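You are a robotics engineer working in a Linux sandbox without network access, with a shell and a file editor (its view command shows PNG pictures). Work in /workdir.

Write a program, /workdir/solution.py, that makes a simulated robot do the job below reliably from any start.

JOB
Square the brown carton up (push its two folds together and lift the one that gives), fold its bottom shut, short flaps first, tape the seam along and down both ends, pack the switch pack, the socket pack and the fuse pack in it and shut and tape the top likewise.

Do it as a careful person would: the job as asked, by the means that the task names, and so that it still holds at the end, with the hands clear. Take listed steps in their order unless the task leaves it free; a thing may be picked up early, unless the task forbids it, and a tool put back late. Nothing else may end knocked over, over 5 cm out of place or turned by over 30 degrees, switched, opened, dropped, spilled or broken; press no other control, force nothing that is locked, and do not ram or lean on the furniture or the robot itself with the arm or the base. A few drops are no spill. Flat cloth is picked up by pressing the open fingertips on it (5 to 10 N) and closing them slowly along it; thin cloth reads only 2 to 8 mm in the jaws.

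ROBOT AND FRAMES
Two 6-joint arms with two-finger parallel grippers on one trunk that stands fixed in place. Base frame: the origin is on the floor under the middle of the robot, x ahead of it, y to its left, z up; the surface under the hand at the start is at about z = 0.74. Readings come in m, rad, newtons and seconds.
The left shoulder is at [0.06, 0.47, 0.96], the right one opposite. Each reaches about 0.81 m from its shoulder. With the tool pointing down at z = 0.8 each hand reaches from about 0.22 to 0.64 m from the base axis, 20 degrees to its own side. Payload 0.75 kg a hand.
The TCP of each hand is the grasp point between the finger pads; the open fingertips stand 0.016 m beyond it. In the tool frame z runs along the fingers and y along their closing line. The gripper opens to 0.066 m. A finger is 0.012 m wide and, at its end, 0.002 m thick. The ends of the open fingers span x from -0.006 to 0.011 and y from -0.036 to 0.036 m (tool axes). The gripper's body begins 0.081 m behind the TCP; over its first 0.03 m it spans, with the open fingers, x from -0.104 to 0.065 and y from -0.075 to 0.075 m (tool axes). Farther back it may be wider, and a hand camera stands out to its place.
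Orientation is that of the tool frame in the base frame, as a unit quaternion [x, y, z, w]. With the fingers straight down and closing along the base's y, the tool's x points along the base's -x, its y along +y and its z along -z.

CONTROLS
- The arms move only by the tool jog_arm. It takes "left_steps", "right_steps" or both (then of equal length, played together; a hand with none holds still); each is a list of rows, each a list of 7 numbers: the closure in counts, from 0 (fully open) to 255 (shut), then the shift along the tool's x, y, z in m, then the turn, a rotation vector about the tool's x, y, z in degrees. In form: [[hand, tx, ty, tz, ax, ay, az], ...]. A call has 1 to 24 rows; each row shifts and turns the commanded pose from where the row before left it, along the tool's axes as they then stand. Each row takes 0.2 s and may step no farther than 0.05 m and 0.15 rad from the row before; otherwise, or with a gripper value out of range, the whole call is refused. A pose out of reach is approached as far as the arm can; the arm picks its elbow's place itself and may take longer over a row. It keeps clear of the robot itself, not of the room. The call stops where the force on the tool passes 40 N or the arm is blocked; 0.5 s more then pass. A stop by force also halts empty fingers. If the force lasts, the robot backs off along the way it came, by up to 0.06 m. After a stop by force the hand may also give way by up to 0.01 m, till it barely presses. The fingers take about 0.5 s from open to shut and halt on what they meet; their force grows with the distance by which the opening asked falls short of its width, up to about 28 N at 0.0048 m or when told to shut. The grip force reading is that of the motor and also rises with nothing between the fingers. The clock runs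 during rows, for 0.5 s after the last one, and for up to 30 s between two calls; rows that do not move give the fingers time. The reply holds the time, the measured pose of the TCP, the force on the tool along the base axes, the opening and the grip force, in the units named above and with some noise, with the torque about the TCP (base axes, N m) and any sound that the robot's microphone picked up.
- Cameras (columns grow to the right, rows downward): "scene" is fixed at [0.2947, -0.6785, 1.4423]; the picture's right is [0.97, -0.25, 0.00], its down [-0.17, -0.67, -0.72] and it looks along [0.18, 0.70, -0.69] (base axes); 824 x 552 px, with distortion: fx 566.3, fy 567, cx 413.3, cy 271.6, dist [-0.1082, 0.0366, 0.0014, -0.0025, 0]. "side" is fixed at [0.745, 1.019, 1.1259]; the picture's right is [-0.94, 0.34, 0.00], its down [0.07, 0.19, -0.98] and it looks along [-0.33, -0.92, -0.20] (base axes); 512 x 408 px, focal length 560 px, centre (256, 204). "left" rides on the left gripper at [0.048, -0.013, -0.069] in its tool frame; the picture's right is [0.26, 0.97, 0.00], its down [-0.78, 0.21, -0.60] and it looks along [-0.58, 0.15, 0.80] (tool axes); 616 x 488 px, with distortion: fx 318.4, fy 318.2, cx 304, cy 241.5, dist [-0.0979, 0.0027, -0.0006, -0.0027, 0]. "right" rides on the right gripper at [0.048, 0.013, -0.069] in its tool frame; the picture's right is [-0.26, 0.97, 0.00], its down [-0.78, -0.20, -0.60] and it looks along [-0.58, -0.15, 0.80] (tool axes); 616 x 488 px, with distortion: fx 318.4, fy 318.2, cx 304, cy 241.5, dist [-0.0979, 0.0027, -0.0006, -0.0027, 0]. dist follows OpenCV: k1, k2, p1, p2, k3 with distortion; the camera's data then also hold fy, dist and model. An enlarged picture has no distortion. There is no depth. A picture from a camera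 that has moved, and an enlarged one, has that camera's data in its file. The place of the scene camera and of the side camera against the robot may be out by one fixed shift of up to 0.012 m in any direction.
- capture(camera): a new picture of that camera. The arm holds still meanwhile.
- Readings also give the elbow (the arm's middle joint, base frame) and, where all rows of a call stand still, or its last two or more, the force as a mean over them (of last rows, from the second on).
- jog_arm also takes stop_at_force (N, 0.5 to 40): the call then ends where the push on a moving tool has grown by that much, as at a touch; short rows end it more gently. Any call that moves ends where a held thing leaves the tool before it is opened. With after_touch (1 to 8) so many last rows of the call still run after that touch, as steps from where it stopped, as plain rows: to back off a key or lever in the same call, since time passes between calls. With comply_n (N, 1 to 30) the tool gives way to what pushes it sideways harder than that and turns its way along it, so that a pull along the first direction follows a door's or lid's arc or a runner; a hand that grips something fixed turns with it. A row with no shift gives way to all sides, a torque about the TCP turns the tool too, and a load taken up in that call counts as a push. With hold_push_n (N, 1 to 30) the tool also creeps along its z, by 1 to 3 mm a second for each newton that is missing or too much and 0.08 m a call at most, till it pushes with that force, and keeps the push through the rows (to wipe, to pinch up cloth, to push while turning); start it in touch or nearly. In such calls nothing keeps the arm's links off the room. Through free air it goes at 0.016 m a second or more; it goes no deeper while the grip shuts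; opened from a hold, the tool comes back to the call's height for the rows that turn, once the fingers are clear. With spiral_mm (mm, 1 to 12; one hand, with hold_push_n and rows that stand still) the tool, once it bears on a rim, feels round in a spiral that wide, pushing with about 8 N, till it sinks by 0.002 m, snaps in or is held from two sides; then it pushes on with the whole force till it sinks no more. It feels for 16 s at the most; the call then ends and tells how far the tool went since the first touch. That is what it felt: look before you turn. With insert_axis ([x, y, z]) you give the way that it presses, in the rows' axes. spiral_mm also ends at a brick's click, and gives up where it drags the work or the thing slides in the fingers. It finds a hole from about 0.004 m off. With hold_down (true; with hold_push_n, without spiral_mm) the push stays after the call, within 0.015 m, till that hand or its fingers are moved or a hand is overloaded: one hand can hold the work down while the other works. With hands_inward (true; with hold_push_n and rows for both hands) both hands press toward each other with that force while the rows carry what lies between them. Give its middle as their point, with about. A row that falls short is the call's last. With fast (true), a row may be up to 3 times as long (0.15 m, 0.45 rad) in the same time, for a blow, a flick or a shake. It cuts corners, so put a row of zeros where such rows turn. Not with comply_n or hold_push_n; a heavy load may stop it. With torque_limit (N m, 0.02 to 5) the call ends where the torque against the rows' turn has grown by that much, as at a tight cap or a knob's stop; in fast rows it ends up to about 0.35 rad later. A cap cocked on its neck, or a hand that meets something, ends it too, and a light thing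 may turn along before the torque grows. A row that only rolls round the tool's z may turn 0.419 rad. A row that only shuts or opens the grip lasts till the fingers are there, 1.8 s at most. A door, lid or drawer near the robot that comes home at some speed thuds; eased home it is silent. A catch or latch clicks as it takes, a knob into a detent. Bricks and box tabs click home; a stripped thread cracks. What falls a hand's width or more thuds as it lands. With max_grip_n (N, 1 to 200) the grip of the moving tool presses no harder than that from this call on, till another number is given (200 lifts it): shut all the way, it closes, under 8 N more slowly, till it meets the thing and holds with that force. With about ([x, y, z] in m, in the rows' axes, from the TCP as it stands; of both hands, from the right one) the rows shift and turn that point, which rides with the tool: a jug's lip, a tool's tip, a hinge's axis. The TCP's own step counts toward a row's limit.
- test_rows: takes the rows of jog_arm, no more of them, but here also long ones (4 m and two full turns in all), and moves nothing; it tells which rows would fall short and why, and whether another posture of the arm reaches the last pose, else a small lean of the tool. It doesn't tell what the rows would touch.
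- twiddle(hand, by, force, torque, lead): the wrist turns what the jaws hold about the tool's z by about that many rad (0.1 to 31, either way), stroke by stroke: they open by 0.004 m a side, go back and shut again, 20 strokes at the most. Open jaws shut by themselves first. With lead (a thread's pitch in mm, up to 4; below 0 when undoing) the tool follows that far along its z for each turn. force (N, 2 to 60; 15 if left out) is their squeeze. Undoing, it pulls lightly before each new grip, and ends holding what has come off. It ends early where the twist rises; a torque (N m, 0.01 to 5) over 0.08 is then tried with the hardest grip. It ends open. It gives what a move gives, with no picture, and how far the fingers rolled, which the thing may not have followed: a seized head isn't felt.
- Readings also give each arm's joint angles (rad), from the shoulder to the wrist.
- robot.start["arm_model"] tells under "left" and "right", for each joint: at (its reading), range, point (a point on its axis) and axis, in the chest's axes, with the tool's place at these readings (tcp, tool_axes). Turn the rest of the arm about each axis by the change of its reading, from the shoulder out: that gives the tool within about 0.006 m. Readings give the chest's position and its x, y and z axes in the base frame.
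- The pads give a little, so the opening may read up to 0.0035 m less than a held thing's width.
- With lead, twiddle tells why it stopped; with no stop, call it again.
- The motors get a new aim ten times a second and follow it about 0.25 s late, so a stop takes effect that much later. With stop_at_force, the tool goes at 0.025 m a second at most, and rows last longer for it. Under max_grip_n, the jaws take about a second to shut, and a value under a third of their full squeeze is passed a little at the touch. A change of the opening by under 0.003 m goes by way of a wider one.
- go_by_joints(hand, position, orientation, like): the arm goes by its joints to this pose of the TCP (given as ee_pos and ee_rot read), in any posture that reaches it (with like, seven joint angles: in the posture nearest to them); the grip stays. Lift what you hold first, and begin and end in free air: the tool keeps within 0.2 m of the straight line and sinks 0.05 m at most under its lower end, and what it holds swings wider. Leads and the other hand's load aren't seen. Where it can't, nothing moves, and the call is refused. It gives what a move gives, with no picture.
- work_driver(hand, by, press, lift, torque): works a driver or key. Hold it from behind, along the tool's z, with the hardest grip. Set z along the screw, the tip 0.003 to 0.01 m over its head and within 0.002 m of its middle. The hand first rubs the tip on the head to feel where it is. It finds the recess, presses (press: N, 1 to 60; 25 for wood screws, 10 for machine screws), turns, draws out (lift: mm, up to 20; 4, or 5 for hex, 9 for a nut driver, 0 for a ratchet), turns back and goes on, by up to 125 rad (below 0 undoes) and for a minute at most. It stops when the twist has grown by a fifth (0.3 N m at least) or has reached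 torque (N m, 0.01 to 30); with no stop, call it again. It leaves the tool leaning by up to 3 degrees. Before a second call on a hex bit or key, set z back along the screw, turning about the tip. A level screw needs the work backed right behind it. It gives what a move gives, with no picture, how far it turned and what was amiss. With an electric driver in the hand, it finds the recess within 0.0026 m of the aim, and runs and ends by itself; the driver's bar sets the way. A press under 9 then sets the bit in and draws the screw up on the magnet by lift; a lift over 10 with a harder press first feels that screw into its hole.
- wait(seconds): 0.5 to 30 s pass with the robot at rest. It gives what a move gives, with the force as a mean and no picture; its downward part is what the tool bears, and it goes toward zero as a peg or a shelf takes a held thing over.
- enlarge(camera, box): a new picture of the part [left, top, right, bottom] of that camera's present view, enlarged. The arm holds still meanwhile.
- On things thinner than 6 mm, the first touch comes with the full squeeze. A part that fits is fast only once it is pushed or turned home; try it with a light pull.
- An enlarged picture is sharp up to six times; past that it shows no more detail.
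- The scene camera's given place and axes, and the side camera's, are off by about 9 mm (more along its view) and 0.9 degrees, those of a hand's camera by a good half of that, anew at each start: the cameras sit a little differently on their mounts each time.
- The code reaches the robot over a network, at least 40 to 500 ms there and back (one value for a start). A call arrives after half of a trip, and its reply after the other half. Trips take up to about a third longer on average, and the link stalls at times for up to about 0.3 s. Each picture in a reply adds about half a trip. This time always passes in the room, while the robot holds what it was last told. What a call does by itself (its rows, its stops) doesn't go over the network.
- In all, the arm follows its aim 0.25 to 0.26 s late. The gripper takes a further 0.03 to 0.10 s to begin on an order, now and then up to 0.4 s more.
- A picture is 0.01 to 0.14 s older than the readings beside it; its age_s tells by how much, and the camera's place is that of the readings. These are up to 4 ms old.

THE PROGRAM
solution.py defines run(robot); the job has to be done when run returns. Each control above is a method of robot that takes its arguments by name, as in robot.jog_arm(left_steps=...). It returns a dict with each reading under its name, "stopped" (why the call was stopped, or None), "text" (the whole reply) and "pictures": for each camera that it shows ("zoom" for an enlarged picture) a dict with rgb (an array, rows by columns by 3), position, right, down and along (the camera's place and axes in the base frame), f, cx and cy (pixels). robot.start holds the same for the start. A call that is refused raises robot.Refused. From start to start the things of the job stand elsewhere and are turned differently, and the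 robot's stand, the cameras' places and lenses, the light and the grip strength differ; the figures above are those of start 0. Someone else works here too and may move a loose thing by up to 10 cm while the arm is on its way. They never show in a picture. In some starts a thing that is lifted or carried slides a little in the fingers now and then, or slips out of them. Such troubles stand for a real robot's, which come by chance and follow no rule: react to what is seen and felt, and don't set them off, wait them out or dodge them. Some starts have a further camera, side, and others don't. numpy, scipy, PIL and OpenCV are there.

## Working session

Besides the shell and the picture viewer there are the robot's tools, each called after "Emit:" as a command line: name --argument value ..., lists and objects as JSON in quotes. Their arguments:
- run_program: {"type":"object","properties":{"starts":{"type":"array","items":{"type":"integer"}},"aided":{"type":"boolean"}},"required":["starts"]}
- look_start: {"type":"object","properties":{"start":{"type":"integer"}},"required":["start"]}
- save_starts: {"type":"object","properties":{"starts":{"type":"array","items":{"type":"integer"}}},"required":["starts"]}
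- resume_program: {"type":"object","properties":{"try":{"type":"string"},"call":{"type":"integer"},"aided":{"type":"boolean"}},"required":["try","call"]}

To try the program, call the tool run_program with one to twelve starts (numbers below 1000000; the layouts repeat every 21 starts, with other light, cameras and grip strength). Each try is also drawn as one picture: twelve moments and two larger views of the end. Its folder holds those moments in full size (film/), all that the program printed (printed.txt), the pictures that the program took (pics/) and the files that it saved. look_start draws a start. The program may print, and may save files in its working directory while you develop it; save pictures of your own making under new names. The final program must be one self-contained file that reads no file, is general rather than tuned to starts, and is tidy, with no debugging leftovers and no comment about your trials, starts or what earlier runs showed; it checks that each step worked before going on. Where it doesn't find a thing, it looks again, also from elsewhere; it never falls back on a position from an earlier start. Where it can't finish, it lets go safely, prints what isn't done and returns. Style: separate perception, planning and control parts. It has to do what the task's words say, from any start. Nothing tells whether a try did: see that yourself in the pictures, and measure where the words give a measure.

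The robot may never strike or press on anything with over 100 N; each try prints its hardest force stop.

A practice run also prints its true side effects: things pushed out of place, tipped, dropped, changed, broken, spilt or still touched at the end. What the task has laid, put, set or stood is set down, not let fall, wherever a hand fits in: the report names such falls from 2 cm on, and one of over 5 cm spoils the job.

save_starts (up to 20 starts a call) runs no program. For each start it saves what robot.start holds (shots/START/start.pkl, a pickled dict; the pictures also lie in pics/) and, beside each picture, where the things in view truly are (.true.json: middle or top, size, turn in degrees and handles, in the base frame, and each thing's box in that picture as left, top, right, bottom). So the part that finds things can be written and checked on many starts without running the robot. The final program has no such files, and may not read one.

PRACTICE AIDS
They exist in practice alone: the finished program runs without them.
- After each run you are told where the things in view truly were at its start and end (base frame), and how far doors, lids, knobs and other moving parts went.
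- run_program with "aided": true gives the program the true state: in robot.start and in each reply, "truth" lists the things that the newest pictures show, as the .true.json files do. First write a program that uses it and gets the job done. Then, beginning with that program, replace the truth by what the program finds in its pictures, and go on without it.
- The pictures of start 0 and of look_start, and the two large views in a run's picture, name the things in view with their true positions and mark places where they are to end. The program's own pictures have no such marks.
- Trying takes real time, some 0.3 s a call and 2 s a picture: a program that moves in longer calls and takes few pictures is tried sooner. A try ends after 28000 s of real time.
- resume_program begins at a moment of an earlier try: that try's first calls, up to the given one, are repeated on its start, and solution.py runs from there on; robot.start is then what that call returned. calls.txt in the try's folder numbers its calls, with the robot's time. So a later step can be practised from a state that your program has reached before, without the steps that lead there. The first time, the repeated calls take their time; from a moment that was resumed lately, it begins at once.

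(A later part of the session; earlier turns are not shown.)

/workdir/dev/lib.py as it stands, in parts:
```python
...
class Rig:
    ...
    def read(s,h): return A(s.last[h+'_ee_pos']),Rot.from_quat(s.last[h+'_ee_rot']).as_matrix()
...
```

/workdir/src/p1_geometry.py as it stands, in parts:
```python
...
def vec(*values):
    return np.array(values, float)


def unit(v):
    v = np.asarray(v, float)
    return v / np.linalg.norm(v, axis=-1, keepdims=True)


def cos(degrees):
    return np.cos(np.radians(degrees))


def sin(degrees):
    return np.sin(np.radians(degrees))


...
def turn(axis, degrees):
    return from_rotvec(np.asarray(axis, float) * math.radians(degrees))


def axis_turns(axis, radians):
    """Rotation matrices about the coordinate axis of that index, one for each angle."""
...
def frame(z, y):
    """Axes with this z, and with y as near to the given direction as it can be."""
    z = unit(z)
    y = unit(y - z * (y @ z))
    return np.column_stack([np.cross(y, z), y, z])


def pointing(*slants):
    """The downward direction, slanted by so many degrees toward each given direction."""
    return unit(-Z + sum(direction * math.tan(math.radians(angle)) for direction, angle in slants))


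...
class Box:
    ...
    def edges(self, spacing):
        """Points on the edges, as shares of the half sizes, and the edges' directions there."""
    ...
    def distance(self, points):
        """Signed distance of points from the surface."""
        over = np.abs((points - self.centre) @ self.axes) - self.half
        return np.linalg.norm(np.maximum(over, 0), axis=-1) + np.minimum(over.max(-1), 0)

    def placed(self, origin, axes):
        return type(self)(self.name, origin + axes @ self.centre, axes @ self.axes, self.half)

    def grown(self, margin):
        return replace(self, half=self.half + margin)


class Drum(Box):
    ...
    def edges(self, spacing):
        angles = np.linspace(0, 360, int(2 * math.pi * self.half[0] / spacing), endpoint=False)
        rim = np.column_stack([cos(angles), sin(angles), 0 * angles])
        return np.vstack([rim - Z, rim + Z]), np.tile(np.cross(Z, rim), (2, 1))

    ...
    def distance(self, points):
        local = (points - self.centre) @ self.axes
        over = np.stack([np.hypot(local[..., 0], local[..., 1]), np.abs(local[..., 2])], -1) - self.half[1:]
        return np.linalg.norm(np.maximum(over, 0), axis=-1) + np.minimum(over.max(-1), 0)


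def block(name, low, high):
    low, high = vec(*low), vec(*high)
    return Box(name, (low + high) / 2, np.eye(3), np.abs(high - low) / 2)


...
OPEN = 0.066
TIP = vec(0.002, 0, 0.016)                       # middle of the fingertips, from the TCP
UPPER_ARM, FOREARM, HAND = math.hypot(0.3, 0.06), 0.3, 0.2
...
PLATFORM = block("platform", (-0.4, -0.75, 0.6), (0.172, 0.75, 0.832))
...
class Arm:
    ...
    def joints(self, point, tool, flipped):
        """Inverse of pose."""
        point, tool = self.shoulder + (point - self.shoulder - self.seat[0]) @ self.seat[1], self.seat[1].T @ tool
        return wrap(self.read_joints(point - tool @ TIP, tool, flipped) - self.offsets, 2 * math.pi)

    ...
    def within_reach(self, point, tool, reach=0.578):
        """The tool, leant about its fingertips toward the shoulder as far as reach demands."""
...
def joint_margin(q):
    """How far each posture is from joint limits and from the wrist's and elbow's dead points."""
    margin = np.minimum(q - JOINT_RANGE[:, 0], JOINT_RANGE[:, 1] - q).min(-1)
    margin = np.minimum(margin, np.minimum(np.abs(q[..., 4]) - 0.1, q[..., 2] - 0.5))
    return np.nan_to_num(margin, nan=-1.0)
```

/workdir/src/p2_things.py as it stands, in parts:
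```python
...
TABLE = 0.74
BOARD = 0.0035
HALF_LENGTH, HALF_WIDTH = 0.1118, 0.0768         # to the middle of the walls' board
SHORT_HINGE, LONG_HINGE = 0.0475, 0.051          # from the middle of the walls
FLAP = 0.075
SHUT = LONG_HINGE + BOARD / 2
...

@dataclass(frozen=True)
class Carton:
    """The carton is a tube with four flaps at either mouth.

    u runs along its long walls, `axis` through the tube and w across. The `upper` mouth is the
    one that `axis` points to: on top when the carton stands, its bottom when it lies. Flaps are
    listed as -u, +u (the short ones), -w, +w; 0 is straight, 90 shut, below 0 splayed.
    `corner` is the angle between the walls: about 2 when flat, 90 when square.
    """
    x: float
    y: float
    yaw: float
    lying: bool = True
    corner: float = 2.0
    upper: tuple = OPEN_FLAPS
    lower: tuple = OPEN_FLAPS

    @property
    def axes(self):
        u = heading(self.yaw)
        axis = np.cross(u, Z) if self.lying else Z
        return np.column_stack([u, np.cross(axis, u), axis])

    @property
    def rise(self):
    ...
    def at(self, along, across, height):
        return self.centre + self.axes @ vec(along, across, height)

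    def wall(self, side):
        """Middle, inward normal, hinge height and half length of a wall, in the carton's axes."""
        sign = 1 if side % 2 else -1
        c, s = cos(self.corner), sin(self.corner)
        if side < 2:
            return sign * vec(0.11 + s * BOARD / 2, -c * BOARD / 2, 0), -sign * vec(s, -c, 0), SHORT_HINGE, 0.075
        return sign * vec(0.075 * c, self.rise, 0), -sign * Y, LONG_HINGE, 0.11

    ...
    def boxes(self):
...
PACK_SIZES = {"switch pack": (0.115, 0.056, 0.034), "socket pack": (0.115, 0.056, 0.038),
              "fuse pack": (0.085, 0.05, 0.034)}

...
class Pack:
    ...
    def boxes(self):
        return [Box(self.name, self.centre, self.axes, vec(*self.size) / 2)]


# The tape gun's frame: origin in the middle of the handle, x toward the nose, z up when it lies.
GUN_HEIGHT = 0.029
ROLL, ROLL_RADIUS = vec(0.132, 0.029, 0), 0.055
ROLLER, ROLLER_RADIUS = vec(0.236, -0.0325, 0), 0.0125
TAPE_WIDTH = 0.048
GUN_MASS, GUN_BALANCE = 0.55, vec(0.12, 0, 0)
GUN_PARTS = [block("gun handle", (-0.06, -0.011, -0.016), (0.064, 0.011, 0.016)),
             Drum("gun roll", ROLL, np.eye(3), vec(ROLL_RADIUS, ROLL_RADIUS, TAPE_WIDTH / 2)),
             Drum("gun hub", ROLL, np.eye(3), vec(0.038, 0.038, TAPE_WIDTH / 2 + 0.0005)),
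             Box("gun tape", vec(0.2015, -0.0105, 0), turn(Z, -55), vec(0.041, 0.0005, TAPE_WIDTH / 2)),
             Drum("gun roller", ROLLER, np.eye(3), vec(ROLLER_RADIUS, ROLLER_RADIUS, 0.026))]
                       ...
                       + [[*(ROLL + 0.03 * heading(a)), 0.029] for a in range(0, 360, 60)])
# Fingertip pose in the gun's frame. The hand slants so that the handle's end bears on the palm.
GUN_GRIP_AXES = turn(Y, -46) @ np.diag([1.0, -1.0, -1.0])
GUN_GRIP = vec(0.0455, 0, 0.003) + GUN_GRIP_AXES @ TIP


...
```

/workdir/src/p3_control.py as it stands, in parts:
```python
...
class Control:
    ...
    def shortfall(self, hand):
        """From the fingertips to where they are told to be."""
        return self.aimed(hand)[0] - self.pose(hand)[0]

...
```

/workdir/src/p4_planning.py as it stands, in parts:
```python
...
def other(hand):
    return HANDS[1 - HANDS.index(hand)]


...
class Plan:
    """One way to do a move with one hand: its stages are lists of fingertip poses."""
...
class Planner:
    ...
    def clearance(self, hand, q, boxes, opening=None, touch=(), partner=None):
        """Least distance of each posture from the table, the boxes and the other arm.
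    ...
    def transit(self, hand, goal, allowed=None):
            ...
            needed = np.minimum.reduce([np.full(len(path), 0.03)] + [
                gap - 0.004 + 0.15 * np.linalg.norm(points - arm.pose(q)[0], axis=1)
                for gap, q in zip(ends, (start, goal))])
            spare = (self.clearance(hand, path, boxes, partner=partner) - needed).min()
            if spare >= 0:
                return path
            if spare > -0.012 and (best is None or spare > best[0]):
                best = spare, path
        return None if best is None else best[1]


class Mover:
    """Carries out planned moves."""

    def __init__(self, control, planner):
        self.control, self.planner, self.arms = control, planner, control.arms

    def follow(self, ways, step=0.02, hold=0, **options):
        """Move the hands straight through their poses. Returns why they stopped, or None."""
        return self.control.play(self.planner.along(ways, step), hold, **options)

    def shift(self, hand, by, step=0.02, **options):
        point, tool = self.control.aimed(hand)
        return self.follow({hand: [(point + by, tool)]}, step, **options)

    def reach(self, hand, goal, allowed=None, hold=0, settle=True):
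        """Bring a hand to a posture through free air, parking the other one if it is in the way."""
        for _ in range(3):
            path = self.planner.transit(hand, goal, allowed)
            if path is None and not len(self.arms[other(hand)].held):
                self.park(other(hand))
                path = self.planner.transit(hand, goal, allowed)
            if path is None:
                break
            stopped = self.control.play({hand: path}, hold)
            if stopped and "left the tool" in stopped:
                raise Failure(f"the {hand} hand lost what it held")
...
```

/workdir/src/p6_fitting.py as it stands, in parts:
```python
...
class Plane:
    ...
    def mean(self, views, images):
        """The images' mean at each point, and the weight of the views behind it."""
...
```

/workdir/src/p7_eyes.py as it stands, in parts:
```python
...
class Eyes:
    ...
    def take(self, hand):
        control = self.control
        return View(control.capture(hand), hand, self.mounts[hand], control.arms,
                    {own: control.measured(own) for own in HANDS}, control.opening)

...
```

```bash
cd /workdir; cat runs/052_start19/printed.txt | cut -c1-220 | head -40; cat runs/053_start19/printed.txt | cut -c1-200 | head -40; cat runs/055_start19/printed.txt | cut -c1-250 | head -40
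```

```text
2  C [ 0.399 -0.098  0.866] az-41 h [-0. -0.] bbf=53 fbf=52 ftf=1 lbf=88 ltf=1 rbf=88 rtf=-1 rw=92 [ 2. -2.  1.] [-9. -4. -8.]
  choose left [(0.4, 1, False), (0.4, -1, False), (0.4, -1, True)]
  settle left [-1. -0.  2.] [-0. -1. -2.]
5 hold ro [180.   8.  41.] t47 ty1 C [0. 0.] 90 [ 0. -2. 16.] [-10.  -4.  -9.] 
  settle right [ 1.  5. -4.] [ 2.  2. -3.]
7 (0.16, 0.03, 85) ro [161.   9.  34.] t47 ty1 C [0. 0.] 90 [-1. -1. 17.] [12.  7.  1.] 
  settle right [ 2.  0. -4.] [ 2. -0. -4.]
9 (0.14, -0.05, 85) ro [140.   8. -47.] t47 ty2 C [0. 0.] 90 [ 0.  0. 17.] [ 8.  3. -4.] 
[[ 0.06  0.01 -1.  ]
 [ 1.   -0.    0.06]
 [-0.   -1.   -0.01]]
10 (0.098, -0.05, 85) ro [125.   0. -44.] t48 ty-0 C [0. 0.] 90 [ 1. -0. 16.] [13.  3. -1.] heard: rip
10 wait ro [123.  -2. -44.] t47 ty0 C [0. 0.] 90 [ 0.  0. 16.] [14.  3. -2.] 
10 wait ro [124.  -1. -44.] t47 ty-0 C [0. 0.] 90 [-0. -0. 16.] [13.  2. -3.] 
10 wait ro [124.  -1. -44.] t47 ty-0 C [0. 0.] 90 [ 0.  0. 16.] [11.  1. -2.] 
11 (0.098, -0.03, 85) ro [123.  -0. -26.] t48 ty-0 C [0. 0.] 90 [-0.  0. 16.] [  4.  -4. -10.] heard: rip
12 (0.098, -0.008, 85) ro [123.  -0.  -4.] t48 ty-0 C [0. 0.] 90 [-0.  0. 16.] [ 5. -3. -9.] heard: rip
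14 (0.085, -0.004, 75) ro [93.  3. 13.] t48 ty-0 C [0. 0.] 90 [-0.  0. 16.] [6. 4. 2.] 
15 (0.07, -0.004, 70) ro [75. -3. 13.] t47 ty-0 C [0. 0.] 90 [-1.  0. 16.] [5. 3. 1.] heard: rip
16 (0.055, -0.004, 70) ro [64.  1. 13.] t47 ty-0 C [0. 0.] 90 [-0.  1. 16.] [-3. -7. -2.] heard: rip
18 wait ro [62.  3. 13.] t48 ty0 C [0. 0.] 90 [-0. -1. 15.] [-3. -6. -3.] 
18 wait ro [62.  3. 13.] t48 ty0 C [0. 0.] 90 [-0. -0. 17.] [-2. -6. -1.] 
18 wait ro [63.  2. 13.] t47 ty-0 C [0. 0.] 90 [-0.  1. 16.] [-1. -5. -1.] 
19 (0.03, -0.004, 70) ro [41.  2. 13.] t48 ty-1 C [0. 0.] 90 [-0. -0. 14.] [-2. -7. -2.] heard: rip
2  C [ 0.399 -0.098  0.866] az-41 h [-0. -0.] bbf=90 fbf=90 ftf=1 lbf=90 ltf=1 rbf=90 rtf=-1 rw=92 [ 0. -0. 16.] [-2. -8. -2.]
  settle left [ -2.   4. -23.] [ 1. -1. -2.]
4 left up ro [37.  2. 13.] t48 ty-0 C [0. 0.] 90 [ 1. -1. -4.] [-1. -7. -2.] 
6 left away ro [37.  2. 13.] t47 ty-0 C [0. 0.] 90 [ 4. -5.  1.] [-1. -5. -2.] 
  settle right [-3.  1. -5.] [ 0.  1. -1.]
9 (0.03, -0.004, 70) ro [33.  4. 13.] t47 ty1 C [0. 0.] 90 [ 2. -4.  0.] [ 0. -1.  4.] heard: rip
10 (0, -0.004, 65) ro [ 5.  3. 12.] t47 ty1 C [0. 0.] 90 [ 3. -4.  0.] [-1. -8. -1.] heard: rip
11 (-0.03, -0.004, 60) ro [-23.   4.  12.] t48 ty0 C [0. 0.] 90 [ 1. -4.  0.] [ 0. -8. -1.] heard: rip, rip
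12 (-0.06, -0.004, 52) ro [-54.   2.  12.] t47 ty1 C [0. 0.] 90 [ 2. -3.  0.] [  0. -10.  -2.] heard: rip
13 (-0.09, -0.004, 45) ro [-83.  -2.  12.] t47 ty0 C [0. 0.] 90 [ 2. -2.  0.] [  0. -11.  -2.] heard: rip, rip
14 (-0.105, -0.004, 42) ro [-101.   -1.   11.] t47 ty1 C [0. 0.] 90 [ 2. -3. -0.] [  1. -12.  -2.] heard: rip
  choose left [(0.4, 1, False), (np.float64(0.36), 1, True)]
16 hold ro [-105.    1.   11.] t47 ty1 C [ 3. -1.] 90 [-0.  2. 17.] [ 1. -7. -1.] 
20 (-0.105, -0.02, 36) ro [-129.   -2.  -22.] t47 ty3 C [ 5. -2.] 90 [-0.  1. 14.] [-3. 10. -2.] 
21 (-0.098, -0.03, 35) ro [-127.   -1.  -37.] t48 ty4 C [ 4. -3.] 90 [-1.  1. 14.] [-4.  4.  1.] heard: rip
22 (-0.098, -0.045, 35) ro [-128.   -3.  -51.] t47 ty4 C [ 5. -3.] 90 [-1.  1. 13.] [-4.  4. -0.] heard: rip
23 (-0.098, -0.06, 35) ro [-128.   -1.  -66.] t48 ty4 C [ 5. -3.] 90 [-1.  0. 13.] [-4.  5.  0.] 
27 (-0.11, -0.06, 62) ro [-143.   -4.  -57.] t46 ty4 C [ 5. -3.] 90 [-2.  0. 14.] [-2. 13. -1.] 
30 (-0.17, -0.05, 62) ro [-183.   -2.  -48.] t47 ty4 C [ 5. -3.] 90 [-2.  0. 13.] [ -0. -13.  -7.] 
31 (-0.19, 0.06, 50) ro [-205.   -2.   60.] t47 ty4 C [ 5. -3.] 90 [-1.  1. 13.] [ 1. -2. -4.] heard: snap
1  C [ 0.399 -0.101  0.866] az-41 h [-0. -0.] bbf=90 fbf=90 ftf=1 lbf=90 ltf=1 rbf=90 rtf=-1 rw=92 [-0.  1.  1.] [ 1. -2. -2.]
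1 {'left': (np.float64(0.13962872982844798), (-1, 35), True), 'right': (np.float64(0.2298230735714133), (1, 0), False)}
-1 {'left': (np.float64(0.09333773618419405), (1, 35), True), 'right': (np.float64(0.21911289430508218), (-1, 0), False)}
  settle left [-2. -2. -2.] [-0.  0. -1.]
  settle right [-0.  1.  9.] [ -0.   2. -14.]
9  C [ 0.399 -0.101  0.866] az-41 h [-0. -0.] bbf=90 fbf=90 ftf=1 lbf=90 ltf=1 rbf=90 rtf=-1 rw=92 [-1. -2.  3.] [-6. -2.  1.]
     [array([-1.,  0., -1.]), array([-2.,  0., -3.])]
10  C [ 0.4   -0.109  0.866] az-43 h [-0. -0.] bbf=90 fbf=90 ftf=1 lbf=90 ltf=1 rbf=90 rtf=-1 rw=92 [-5. 13.  4.] [20.  5. -3.]
     [array([-5., -0., -0.]), array([ 5., -8., -2.])]
11  C [ 0.4   -0.111  0.866] az-43 h [-0. -0.] bbf=90 fbf=90 ftf=1 lbf=90 ltf=1 rbf=90 rtf=-1 rw=92 [-7. 12.  4.] [20.  3. -3.]
     [array([-4., -2., -0.]), array([ 5., -9., -2.])]
12  C [ 0.375 -0.088  0.945] az-89 h [-0.16 -0.  ] bbf=90 fbf=90 ftf=1 lbf=90 ltf=1 rbf=90 rtf=-1 rw=92 [-6.  8.  3.] [ 7. -5. -5.]
     [array([ 6., -2., -3.]), array([ 7., -7.,  0.])]
14  C [ 0.391 -0.081  0.949] az-85 h [0.18 0.08] bbf=90 fbf=90 ftf=1 lbf=90 ltf=1 rbf=90 rtf=-1 rw=92 [ 7.  5. -6.] [ 6. -8. -5.]
     [array([19.,  3., -6.]), array([ 3., -1.,  0.])]
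15  C [ 0.387 -0.094  0.844] az-40 h [0.26 0.26] bbf=90 fbf=90 ftf=1 lbf=90 ltf=1 rbf=90 rtf=-1 rw=92 [-3. 10.  2.] [-11.  -8.   1.]
     [array([ 1.,  2., -1.]), array([  4., -10.,  -0.])]
  STOP stopped in row 7 (left hand): the force on the tool passed its limit at 40 N (the readings are from after the stop) (hand on the robot's body); the commanded pose is now the measured one
16  C [ 0.391 -0.106  0.81 ] az-44 h [0.17 0.13] bbf=90 fbf=90 ftf=1 lbf=90 ltf=1 rbf=90 rtf=-1 rw=92 [ 4. -6. -9.] [ 3.  0. -2.]
     [array([0., 0., 0.]), array([0., 0., 0.])]
17  C [ 0.385 -0.109  0.792] az-43 h [-0. -0.] bbf=90 fbf=90 ftf=1 lbf=90 ltf=1 rbf=90 rtf=-1 rw=92 [ 5. -8. -5.] [-7. -4. -0.]
     [array([ 18., -11.,  25.]), array([ 1.,  0., 13.])]
  settle left [  6. -11.  33.] [ 0.  0. -0.]
  settle right [-2. -1. 15.] [ 0. -1.  1.]
20  C [ 0.385 -0.109  0.792] az-43 h [-0. -0.] bbf=90 fbf=90 ftf=1 lbf=90 ltf=1 rbf=90 rtf=-1 rw=92 [-1. -0.  3.] [-15.  -6.  -3.]
     [array([ 0.,  0., -1.]), array([ 0., -1.,  1.])]
  choose left [(0.4, 1, False), (0.4, -1, False), (np.float64(-0.04), -1, True)]
  choose right [(np.float64(0.38), 1, False), (np.float64(0.22), -1, False), (np.float64(0.06), -1, True)]
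26 15 C [ 0.385 -0.109  0.792] az-43 h [-0. -0.] bbf=90 fbf=90 ftf=1 lbf=90 rbf=90 rtf=-1 rw=92 [  6. -12.   0.] [1. 2. 4.]
27 -60 C [ 0.387 -0.107  0.792] az-42 h [-0. -0.] bbf=90 fbf=90 ftf=1 lbf=90 ltf=-49 rbf=90 rtf=-50 rw=92 [  7. -10.  -1.] [-15.  -3.   2.]
28 -105 C [ 0.388 -0.107  0.792] az-41 h [-0. -0.] bbf=90 fbf=90 ftf=1 lbf=90 ltf=-101 rbf=90 rtf=-98 rw=92 [ 1. -0.  5.] [0. 1. 6.]
29 -10 C [ 0.388 -0.108  0.792] az-42 h [-0. -0.] bbf=90 fbf=90 ftf=1 lbf=90 ltf=-60 rbf=90 rtf=-58 rw=92 [-4.  9. -3.] [ 1.  1. -4.]
  choose left [(np.float64(0.28), -1, False), (np.float64(0.27), 1, False), (np.float64(0.27), -1, True)]
  choose right [(np.float64(0.38), 1, False), (np.float64(0.38), -1, False), (np.float64(-0.05), -1, True)]
32 15 C [ 0.388 -0.108  0.792] az-42 h [-0. -0.] bbf=90 fbf=90 ftf=1 lbf=90 ltf=-60 rbf=90 rtf=-58 rw=92 [-4. 14. -0.] [ -9. -10.  -1.]
33 -30 C [ 0.401 -0.102  0.792] az-38 h [-0. -0.] bbf=90 btf=-20 fbf=90 ftf=-15 lbf=90 ltf=-60 rbf=90 rtf=-58 rw=92 [4. 4. 4.] [-15. -15.   2.]
34 -60 C [ 0.4   -0.101  0.792] az-39 h [-0. -0.] bbf=90 btf=-42 fbf=90 ftf=-45 lbf=90 ltf=-60 rbf=90 rtf=-58 rw=92 [ 1. 13.  6.] [-1. -1.  7.]
35 0 C [ 0.388 -0.116  0.792] az-41 h [-0. -0.] bbf=90 btf=-24 fbf=90 ftf=-25 lbf=90 ltf=-60 rbf=90 rtf=-58 rw=92 [ 1. -5. -4.] [-1. -0. -4.]
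{'name': 'switch pack', 'centre': [0.452, 0.159, 0.757], 'size': [0.115, 0.056, 0.034], 'yaw': -175.0, 'tilt': 0, 'foot_top_z': [0.74, 0.774]}
{'name': 'socket pack', 'centre': [0.61, 0.132, 0.759], 'size': [0.115, 0.056, 0.038], 'yaw': 118.0, 'tilt': 0, 'foot_top_z': [0.74, 0.778]}
```

```bash
cd /workdir
cd src; git -C /workdir status >/dev/null 2>&1 || echo nogit
mv p7_eyes.py p8_eyes.py; mv p6_fitting.py p7_fitting.py; mv p5_views.py p6_views.py
python3 - <<'E'
import re
f='/workdir/src/p2_things.py'; s=open(f).read()
s=s.replace('''ROLL, ROLL_RADIUS = vec(0.132, 0.029, 0), 0.055
ROLLER, ROLLER_RADIUS = vec(0.236, -0.0325, 0), 0.0125''','''ROLL, ROLL_RADIUS = vec(0.1283, 0.0267, 0), 0.054
ROLLER, ROLLER_RADIUS = vec(0.2335, -0.0335, 0), 0.0125''')
s=s.replace('(0.064, 0.011, 0.016)','(0.068, 0.011, 0.016)').replace('vec(0.2015, -0.0105, 0)','vec(0.1985, -0.012, 0)')
s=s.replace('''# Fingertip pose in the gun's frame. The hand slants so that the handle's end bears on the palm.
GUN_GRIP_AXES = turn(Y, -46) @ np.diag([1.0, -1.0, -1.0])
GUN_GRIP = vec(0.0455, 0, 0.003) + GUN_GRIP_AXES @ TIP
''','')
s=s.replace('''    def wall(self, side):''','''    def ground(self):
        """A tall box over the ground that it takes."""
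        along, across = HALF_LENGTH + HALF_WIDTH * abs(cos(self.corner)), HALF_WIDTH + BOARD / 2
        half = vec(along, LONG_HINGE + FLAP if self.lying else across, 1)
        return Box("ground", vec(self.x, self.y, TABLE), turn(Z, self.yaw), half)

    def wall(self, side):''')
s=s.replace('''        return [Box(self.name, self.centre, self.axes, vec(*self.size) / 2)]
''','''        return [Box(self.name, self.centre, self.axes, vec(*self.size) / 2)]

    def spheres(self):
        length, width, height = np.array(self.size) / 2
        return np.array([[along, across, 0, height + 0.003] for across in (height - width, width - height)
                         for along in np.linspace(height - length, length - height, 4)])
''')
s=s.replace('''@dataclass
class Scene:''','''@dataclass
class Grip:
    """The pose of the fingertips in the frame of a thing."""
    point: np.ndarray
    axes: np.ndarray

    def on(self, centre, axes):
        """The fingertips' pose when the thing has this one."""
        return centre + axes @ self.point, axes @ self.axes

    def carried(self, point, tool):
        """The thing's pose when the fingertips have this one."""
        axes = tool @ self.axes.T
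        return point - axes @ self.point, axes

    def in_tool(self, points):
        return (points - self.point) @ self.axes + TIP

    def spheres(self, spheres):
        return np.column_stack([self.in_tool(spheres[:, :3]), spheres[:, 3]])


@dataclass
class Scene:''')
s+='''
    def on_table(self, points):
        """How far points lie within the table's outline."""
        sides = unit(np.roll(self.table, -1, 0) - self.table)
        inward = sides[:, ::-1] * vec(-1, 1)
        inward *= np.sign(((self.table.mean(0) - self.table) * inward).sum(1))[:, None]
        return (points[..., :2] @ inward.T - (self.table * inward).sum(1)).min(-1)
'''
open(f,'w').write(s)
f='/workdir/src/p4_planning.py'; s=open(f).read()
s=s.replace('''        return None if best is None else best[1]

''','''        return None if best is None else best[1]

    def viewpoints(self, hand, target, distance, slope, used):
        """Postures from which a hand's camera sees the target over the fingers, best first.

        The view should look down by about `slope` and differ from those from the places `used`.
        """
        arm, partner = self.arms[hand], self.control.aim[other(hand)]
        bearing, down, roll, flipped = (own.ravel() for own in np.meshgrid(
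            np.arange(0, 360, 15), np.arange(25, 86, 10), np.arange(0, 360, 30), (False, True)))
        sight = axis_turns(2, np.radians(bearing)) @ axis_turns(1, np.radians(90 + down))
        tools = sight @ axis_turns(2, np.radians(roll)) @ turn(X, -15) @ arm.camera[1].T
        eyes = target - distance * sight[..., 2]
        q = arm.joints(eyes + tools @ (TIP - arm.camera[0]), tools, flipped)
        able = joint_margin(q) > 0.1
        q, eyes, down = q[able], eyes[able], down[able]
        gap = self.clearance(hand, q, self.scene.boxes(), OPEN, partner=partner)
        score = (np.minimum(joint_margin(q) / 0.3, 1) + 2 * np.minimum(gap / 0.05, 1) - np.abs(down - slope) / 25
                 - 0.2 * np.abs(q - self.control.aim[hand]).sum(1))
        for place in used:
            score -= 3 * np.clip((unit(eyes - target) @ unit(place - target) - 0.6) / 0.4, 0, 1)
        centres, radii = self.arms[other(hand)].spheres(partner)
        for share in (0.35, 0.6, 0.85):
            apart = np.linalg.norm((target + share * (eyes - target))[:, None] - centres, axis=-1) - radii
            score -= np.clip(1 - apart.min(1) / 0.08, 0, 2)
        return [q[k] for k in np.argsort(-score) if gap[k] > 0.025]

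''')
s=s.replace('''    def shift(self, hand, by''','''    def insist(self, ways, limit=0.025):
        """Follow the poses one by one, leading each hand by what the load holds it back.

        Returns whether the hands got through.
        """
        lead = {hand: np.zeros(3) for hand in ways}
        for poses in zip(*ways.values()):
            goals = dict(zip(ways, poses))
            if self.follow({hand: [(point + lead[hand], tool)] for hand, (point, tool) in goals.items()}, 0.01):
                return False
            for hand, (point, _) in goals.items():
                if np.linalg.norm(point - self.control.pose(hand)[0]) > 0.03:
                    return False
                behind = self.control.shortfall(hand)
                lead[hand] = 0.8 * behind * min(1, limit / max(np.linalg.norm(behind), 1e-6))
        return True

    def shift(self, hand, by''')
open(f,'w').write(s)
E
cat > p5_moves.py <<'E'


# ======================================================================================
# Planning: where things go
# ======================================================================================

DOWN = np.diag([-1.0, 1.0, -1.0])
WORK = Carton(0.38, -0.09, -42, lying=False, corner=90)    # both hands reach all sides of it here
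PACKING_LEAN = {"switch pack": 30, "socket pack": 30, "fuse pack": 10}


def outline(half):
    """Points round a rectangle, at a height at which the packs and the gun are met."""
    return Box("", vec(0, 0, 0), np.eye(3), vec(*half[:2], 0)).edges(0.012)[0][::2] * vec(*half[:2], 0) + 0.765 * Z


def laid(points, places):
    """The points moved to each place (x, y, yaw)."""
    turned = points @ np.swapaxes(axis_turns(2, np.radians(places[..., 2])), -1, -2)
    return turned + (places * vec(1, 1, 0))[..., None, :]


def gap(points, boxes):
    return np.min([box.distance(points).min(-1) for box in boxes] + [np.ones(points.shape[:-2])], axis=0)


def work_place(scene):
    """Where the carton is to stand: as near to the best place as the gun leaves room."""
    def room(carton):
        ground = carton.ground()
        return min(gap(laid(outline(ground.half), vec(carton.x, carton.y, carton.yaw)), scene.gun.boxes()), 0.07)
    return max((replace(WORK, y=WORK.y + shift) for shift in (0, 0.01, 0.02, 0.03, 0.04)), key=room)


def work_zone(work):
    """The ground that the standing carton and the hands at its ends take."""
    ground = work.ground()
    return [ground.grown(0.03), ground.grown(vec(0.075, -0.025, 0))]


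def squaring_zone(flat):
    """The ground that the flat carton and the hands at its folds take."""
    ground = flat.ground()
    lane = block("lane", (-0.34, -0.045, -1), (0.255, 0.045, 1))
    return [ground.grown(0.012), lane.placed(ground.centre, ground.axes)]


def squaring_place(scene):
    """The place for the flat carton that leaves room at both folds and needs the least to be moved."""
    flat = scene.carton
    shifts = np.array([[dx, dy, 0] for dx, dy in itertools.product(np.linspace(-0.14, 0.14, 29), repeat=2)])
    places = vec(flat.x, flat.y, flat.yaw) + shifts
    rim = laid(outline(flat.ground().half), places)
    finger = laid(outline((0.025, 0.02)) + 0.215 * X, places)
    fixed = scene.gun.boxes() + scene.fixtures + [PLATFORM]
    faults = [0.012 - gap(rim, fixed), 0.018 - gap(finger, fixed), 0.2 - rim[..., 0].min(-1),
              -0.04 - scene.on_table(rim).min(-1), places[:, 0] - 0.45, -0.22 - places[:, 1]]
    moved = np.linalg.norm(shifts, axis=1)
    cost = 30 * np.maximum(faults, 0).sum(0) + moved + 0.05 * (moved > 1e-6)
    for pack in scene.packs.values():
        points = laid(outline(np.array(pack.size) / 2), vec(pack.x, pack.y, pack.yaw)) - shifts[:, None]
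        cost += 0.07 * (gap(points, squaring_zone(flat)) < 0)
    x, y, _ = places[cost.argmin()]
    return replace(flat, x=x, y=y)


def pack_places(scene, pack, zone, work, shoulder):
    """Places to which a pack can slide, with how bad each is: in the zone, or awkward to pack from.

    The first one is where it lies now.
    """
    steps = np.linspace(-0.18, 0.18, 25)
    moves = np.array([(0, 0, 0), *itertools.product(steps, steps, range(-90, 91, 15))])
    start, rim = vec(pack.x, pack.y, pack.yaw), outline(np.array(pack.size) / 2)
    others = [box for own in scene.packs.values() if own.name != pack.name for box in own.boxes()]
    solid = others + scene.gun.boxes() + scene.fixtures + [scene.carton.ground(), PLATFORM]
    for share in (1, 0.75, 0.5, 0.3, 0.15):
        least = min(0.012 * share, gap(laid(rim, start), solid) - 0.001)
        points = laid(rim, start + share * moves)
        within = scene.on_table(points).min(-1) >= min(0.005, scene.on_table(laid(rim, start)).min())
        moves = moves[(gap(points, solid) >= least) & within | ~moves.any(1)]
    places = start + moves
    points, lean = laid(rim, places), PACKING_LEAN[pack.name]
    wrists = laid((HAND + TIP[2]) * np.array([[sign * sin(lean), 0, cos(lean)] for sign in (1, -1)]), places)
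    reach = np.linalg.norm(wrists + 0.755 * Z - shoulder, axis=-1).min(-1)
    awkward = np.maximum([reach - 0.555, 0.025 - gap(points, others), 0.075 - gap(points, [work.ground()]),
                          0.25 - points[..., 0].min(-1)], 0).sum(0)
    return places, 10 * np.maximum(0.008 - gap(points, zone), 0) + awkward


# ======================================================================================
# Planning: the hands' moves for each step
# ======================================================================================

def sliding_plans(thing, goal, spot, size):
    """Press the open fingertips on a spot of a thing's top and slide it. Labels are openings."""
    plans = []
    for bearing, lean in itertools.product(range(0, 360, 30), (-35, -18, 0, 20, 35, 50)):
        chord = min(size[0] / max(abs(sin(bearing)), 0.01), size[1] / max(abs(cos(bearing)), 0.01))
        grip = Grip(spot, turn(Z, bearing) @ turn(Y, -lean) @ DOWN)
        (start, tool), (end, end_tool) = (grip.on(vec(x, y, TABLE), turn(Z, yaw)) for x, y, yaw in (thing, goal))
        opening = min(OPEN, chord - 0.026)
        plans.append(Plan([[(start + 0.06 * Z, tool)], [(start, tool)], [(end, end_tool)], [(end + 0.06 * Z, end_tool)]],
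                          abs(lean) / 100 + 20 * (OPEN - opening), opening))
    return plans


# Angle of the walls, how far each finger is told past its fold, and the left hand's lean.
SQUARING = [(2, -0.012, 30), (2, 0.004, 30), (2, 0.012, 30), (4, 0.02, 30), (6, 0.026, 30), (9, 0.028, 30),
            (13, 0.028, 30), (18, 0.024, 30), (25, 0.02, 33), (35, 0.015, 37), (50, 0.012, 42), (70, 0.01, 46),
            (90, 0.01, 48), (105, 0.01, 48)]


def squaring_plans(arm, carton):
    """Shut fingers push the two folds together, and the right one lifts its fold past square.

    Stages: over the fold, beside it, opening, and the left hand's retreat while the right presses on.
    """
    u = carton.axes[:, 0]
    left = vec(carton.x, carton.y, TABLE + 0.002) - (0.11 + 0.075 * cos(carton.corner)) * u
    steps = [(carton.corner, -0.02, 30), (carton.corner, -0.012, 30)]
    steps += [step for step in SQUARING[1:] if step[0] >= carton.corner - 1]
    plans = []
    for sign in (1, -1):
        poses = []
        for angle, past, lean in steps:
            right = left + 0.22 * u + 0.15 * (cos(angle) * u + sin(angle) * Z)
            if arm.hand == "left":
                point, tool = left + past * u, frame(pointing((u, lean)), sign * u)
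            else:
                point, tool = right + past * unit(left - right), frame(pointing((-u, 30)), sign * u)
            poses.append((point, arm.within_reach(point, tool)))
        point, tool = poses[-1]
        ends = [(0, 0), (-0.04, 0.003), (-0.07, 0.02)] if arm.hand == "left" else [(-0.006, -0.01), *[(-0.012, -0.02)] * 2]
        plans.append(Plan([[(poses[0][0] + 0.06 * Z, poses[0][1])], poses[:1], poses[1:],
                           [(point + along * u + up * Z, tool) for along, up in ends]]))
    return plans


def turning_plans(arm, carton, goal, roll):
    """Open fingertips clamp the end walls; the hands lift the carton, roll it and set it down.

    Stages: above, beside, touching, carrying, setting down, letting go, away.
    """
    inward = X if arm.hand == "left" else -X
    spot = 0.01 * (Y if carton.lying else -Z if roll else 0 * Z)
    level = turn(Z, -carton.yaw) @ carton.axes
    high = vec(goal.x - 0.005, goal.y + 0.005, 0.95)
    twists = (0, -20, 20, -35, 35) if abs(roll) == 180 else (0,)
    first_tilts = (20, 28, 36) if carton.lying else (40, 50)
    plans = []
    for sign, twist, first, last in itertools.product((1, -1), twists, first_tilts, (30, 42)):
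        def pose(centre, yaw, rolled, tilt, apart=HALF_LENGTH + BOARD / 2):
            axes = turn(Z, yaw) @ turn(X, rolled) @ level
            tool = axes @ turn(X, twist) @ frame(inward, sign * Y)
            pivot = min(tool.T[:2], key=lambda axis: abs(axis[2]))
            normal = tool[:, 2]
            tool = turn(pivot, -tilt * np.sign(np.cross(pivot, normal)[2])) @ tool
            return centre + axes @ spot - (apart + OPEN / 2 * abs(tool[:, 1] @ normal)) * normal, tool

        start, end = (carton.centre, carton.yaw, 0), (goal.centre, goal.yaw, roll)
        carry = [pose(carton.centre + 0.035 * Z, *start[1:], first if roll else last)]
        carry += [pose(high, -85, roll * share, 0) for share in np.linspace(0, 1, abs(roll) // 30 + 1) if roll]
        plans.append(Plan([[pose(carton.centre + 0.12 * Z, *start[1:], first + 5, 0.145)], [pose(*start, first, 0.131)],
                           [pose(*start, first)], carry + [pose(goal.centre + 0.04 * Z, *end[1:], last)],
                           [pose(goal.centre - 0.003 * Z, *end[1:], last)], [pose(*end, last, 0.135)],
                           [pose(goal.centre + 0.13 * Z, *end[1:], last + 10, 0.15)]],
                          abs(twist) / 100 + first / 200))
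    return plans


def flap_plans(arm, carton, long, goal):
    """Shut fingers swing two facing flaps to the goal angle, pushing against each other.

    Stages: above, beside the flap, swinging, away.
    """
    side = (3 if arm.hand == "left" else 2) if long else (0 if arm.hand == "left" else 1)
    hinge, start = carton.hinge(side)[0], carton.upper[side]
    inward = unit(carton.hinge(side ^ 1)[0] - hinge)
    way = 1 if goal > 0 else -1
    if way < 0:
        leans = (-90, 0), (25, 20)
    else:
        leans = ((-30, 25, 92), (35, 30, 40)) if long else ((-60, 0, 60, 120, 158), (42, 27, 22, 10, 5))
    sweep = np.linspace(min(start, goal - 20) if way > 0 else start, goal, 9)
    aside = ((25, 38), (15, 30), (10, 15)) if long and arm.hand == "left" else ((0, 0),)
    plans = []
    for sign, (upright, along) in itertools.product((1, -1), aside):
        def pose(angle, radius=None):
            radius = radius or (np.interp(angle, (25, 82), (0.058, 0.048)) if long else 0.056)
            point = hinge + radius * (cos(angle) * Z + sin(angle) * inward)
            point = point + way * BOARD * (sin(angle) * Z - cos(angle) * inward)
            slant = pointing((inward, np.interp(angle, *leans) - upright), (carton.axes[:, 0], along))
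            return point, arm.within_reach(point, frame(slant, sign * inward))

        before = sweep[0] - way * 20
        away = [pose(0.65 * goal, 0.062), pose(0.35 * goal, 0.075)] if way > 0 else [pose(0.6 * goal, 0.09)]
        plans.append(Plan([[pose(np.clip(before + way * 8, -70, 20), 0.125)], [pose(before)],
                           [pose(angle) for angle in sweep], away + [pose(way * 10, 0.135)]], 0.3 * (along == 15)))
    return plans


def tucking_plans(arm, carton):
    """Both short flaps are held down while the right hand's outer finger folds the far long flap on to them.

    Stages: above, over the flap, holding it down, folding, away.
    """
    u, w, _ = carton.axes.T
    plans = []
    for sign, lean in itertools.product((1, -1), (10, 20, 30)):
        def left(height):
            point = carton.at(-0.062, -0.02, SHORT_HINGE + height)
            return point, arm.within_reach(point, frame(pointing((u, lean + 15)), sign * w))

        def right(across, height, tilt, back=0.0):
            tool = turn(u, tilt) @ frame(pointing((-u, lean)), sign * w)
            inner = carton.at(0.064, across, SHORT_HINGE + height) - back * tool[:, 2]
            point = inner + sign * OPEN / 2 * tool[:, 1]
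            return point, arm.within_reach(point, tool)

        if arm.hand == "left":
            stages = [[left(0.11)], [left(0.06)], [left(0.035), left(-0.003)], [left(-0.003)] * 2, [left(0.03), left(0.12)]]
        else:
            stages = [[right(0.062, 0.11, 8)], [right(0.062, 0.05, 8)], [right(0.036, 0.04, 5), right(0.032, -0.002, 3)],
                      [right(0.03, -0.002, 20), right(0.027, -0.002, 40)],
                      [right(0.027, 0, 40, 0.04), right(0.027, 0.02, 30, 0.11)]]
        plans.append(Plan(stages, abs(lean - 20) / 50))
    return plans


def pack_grips(pack):
    """Grips across a pack, leaning along it. Each comes with a cost."""
    for end, roll, lean, shift in itertools.product((0, 180), (0, 180), (0, 8, 16, 24, 30, 36), (0, 0.015, 0.028)):
        if shift < pack.size[0] / 4:
            point = turn(Z, end) @ vec(-shift, 0, 0.013 - pack.size[2] / 2)
            yield Grip(point, turn(Z, end) @ turn(Y, -lean) @ DOWN @ turn(Z, roll)), 15 * shift + lean / 200


def pack_slots(scene, pack):
    """Where a pack may go: the two large ones stacked at one end of the floor, the small one at the other."""
    carton, floor = scene.carton, TABLE + 2 * BOARD
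    if pack.name == "fuse pack":
        places = [(along, yaw, floor) for along, yaw in ((-0.06, 0), (-0.06, 180), (-0.058, 90), (-0.058, -90))]
    else:
        foot = floor + (pack.name == "socket pack") * scene.packs["switch pack"].size[2]
        places = [(0.047, yaw, foot) for yaw in (0, 180)]
    return [replace(pack, x=carton.at(along, 0, 0)[0], y=carton.at(along, 0, 0)[1], yaw=carton.yaw + yaw, foot=foot)
            for along, yaw, foot in places]


def picking_plan(pack, grip):
    point, tool = grip.on(pack.centre, pack.axes)
    return Plan([[(point + 0.06 * Z, tool)], [(point, tool)], [(point + 0.07 * Z, tool)]])


def placing_plan(carton, slot, grip):
    """Stages: over the carton, low inside it, set down, away."""
    point, tool = grip.on(slot.centre, slot.axes)
    aside = carton.axes[:, 0] * (-0.009 if slot.name != "fuse pack" else 0)
    over = aside + (0.925 - slot.foot) * Z
    return Plan([[(point + over, tool)], [(point + aside + 0.006 * Z, tool)],
                 [(point + 0.005 * Z, tool), (point - 0.002 * Z, tool)], [(point + over - 0.03 * Z, tool)]], label=slot)


def gun_plans(gun):
    """The hand slants along the handle, so that the handle's end bears on the palm. Labels are grips."""
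    plans = []
    for askew in (0, -2, 2, -4, 4, -7, 7):
        axes = turn(Z, askew) @ turn(Y, -46) @ np.diag([1.0, -1.0, -1.0])
        grip = Grip(vec(0.0455, 0, 0.003) + axes @ TIP, axes)
        point, tool = grip.on(gun.centre, gun.axes)
        plans.append(Plan([[(point + 0.1 * Z, tool)], [(point + 0.03 * Z, tool)], [(point, tool)],
                           [(point + 0.12 * Z, tool)]], abs(askew) / 10, grip))
    return plans


# The roller's way: along the seam, over the shut flaps, and the gun's pitch. It is told into the
# card by as much as makes the soft arm press.
TAPING = [[(0.16, 0.03, 85)],
          [(0.14, -0.05, 85)],
          [(0.098, -0.05, 85), (0.098, -0.03, 85), (0.098, -0.008, 85)],
          [(0.098, -0.003, 85), (0.092, -0.004, 80), (0.085, -0.004, 75), (0.07, -0.004, 70), (0.055, -0.004, 70),
           (0.03, -0.004, 70)],
          [(0, -0.004, 65), (-0.03, -0.004, 60), (-0.06, -0.004, 52), (-0.09, -0.004, 45), (-0.105, -0.004, 42)],
          [(-0.115, -0.002, 40), (-0.12, -0.01, 38), (-0.105, -0.02, 36), (-0.098, -0.03, 35), (-0.098, -0.045, 35),
           (-0.098, -0.06, 35)],
          [(-0.11, -0.06, 62), (-0.17, -0.05, 62), (-0.19, 0.06, 50)]]


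def taping_plan(carton, grip):
    """Stages: ready, beside the first end, up it, on to the top, along it, down the other end, cutting."""
    def pose(along, height, pitch):
        axes = carton.axes @ turn(Y, pitch) @ turn(X, 90)
        return grip.on(carton.at(along, 0, SHUT + height) - axes @ ROLLER, axes)
    return Plan([[pose(*step) for step in stage] for stage in TAPING])


def holding_plans(arm, carton, astride):
    """The left hand holds the carton down: astride the seam at its end, or beside the tape in its middle."""
    u, w, _ = carton.axes.T
    point = carton.at(-0.075, 0, SHUT - 0.02) if astride else carton.at(0.02, 0.055, SHUT - 0.025)
    plans = []
    for sign in (1, -1):
        tool = frame(pointing((u, 48)), sign * w) if astride else frame(pointing((u, 35), (-w, 25)), sign * u)
        tool = arm.within_reach(point, tool)
        plans.append(Plan([[(point + 0.095 * Z, tool)], [(point, tool)],
                           [(point + 0.04 * Z, tool), (point + 0.09 * Z - 0.07 * tool[:, 2], tool)]]))
    return plans
E
```

```text
nogit
```

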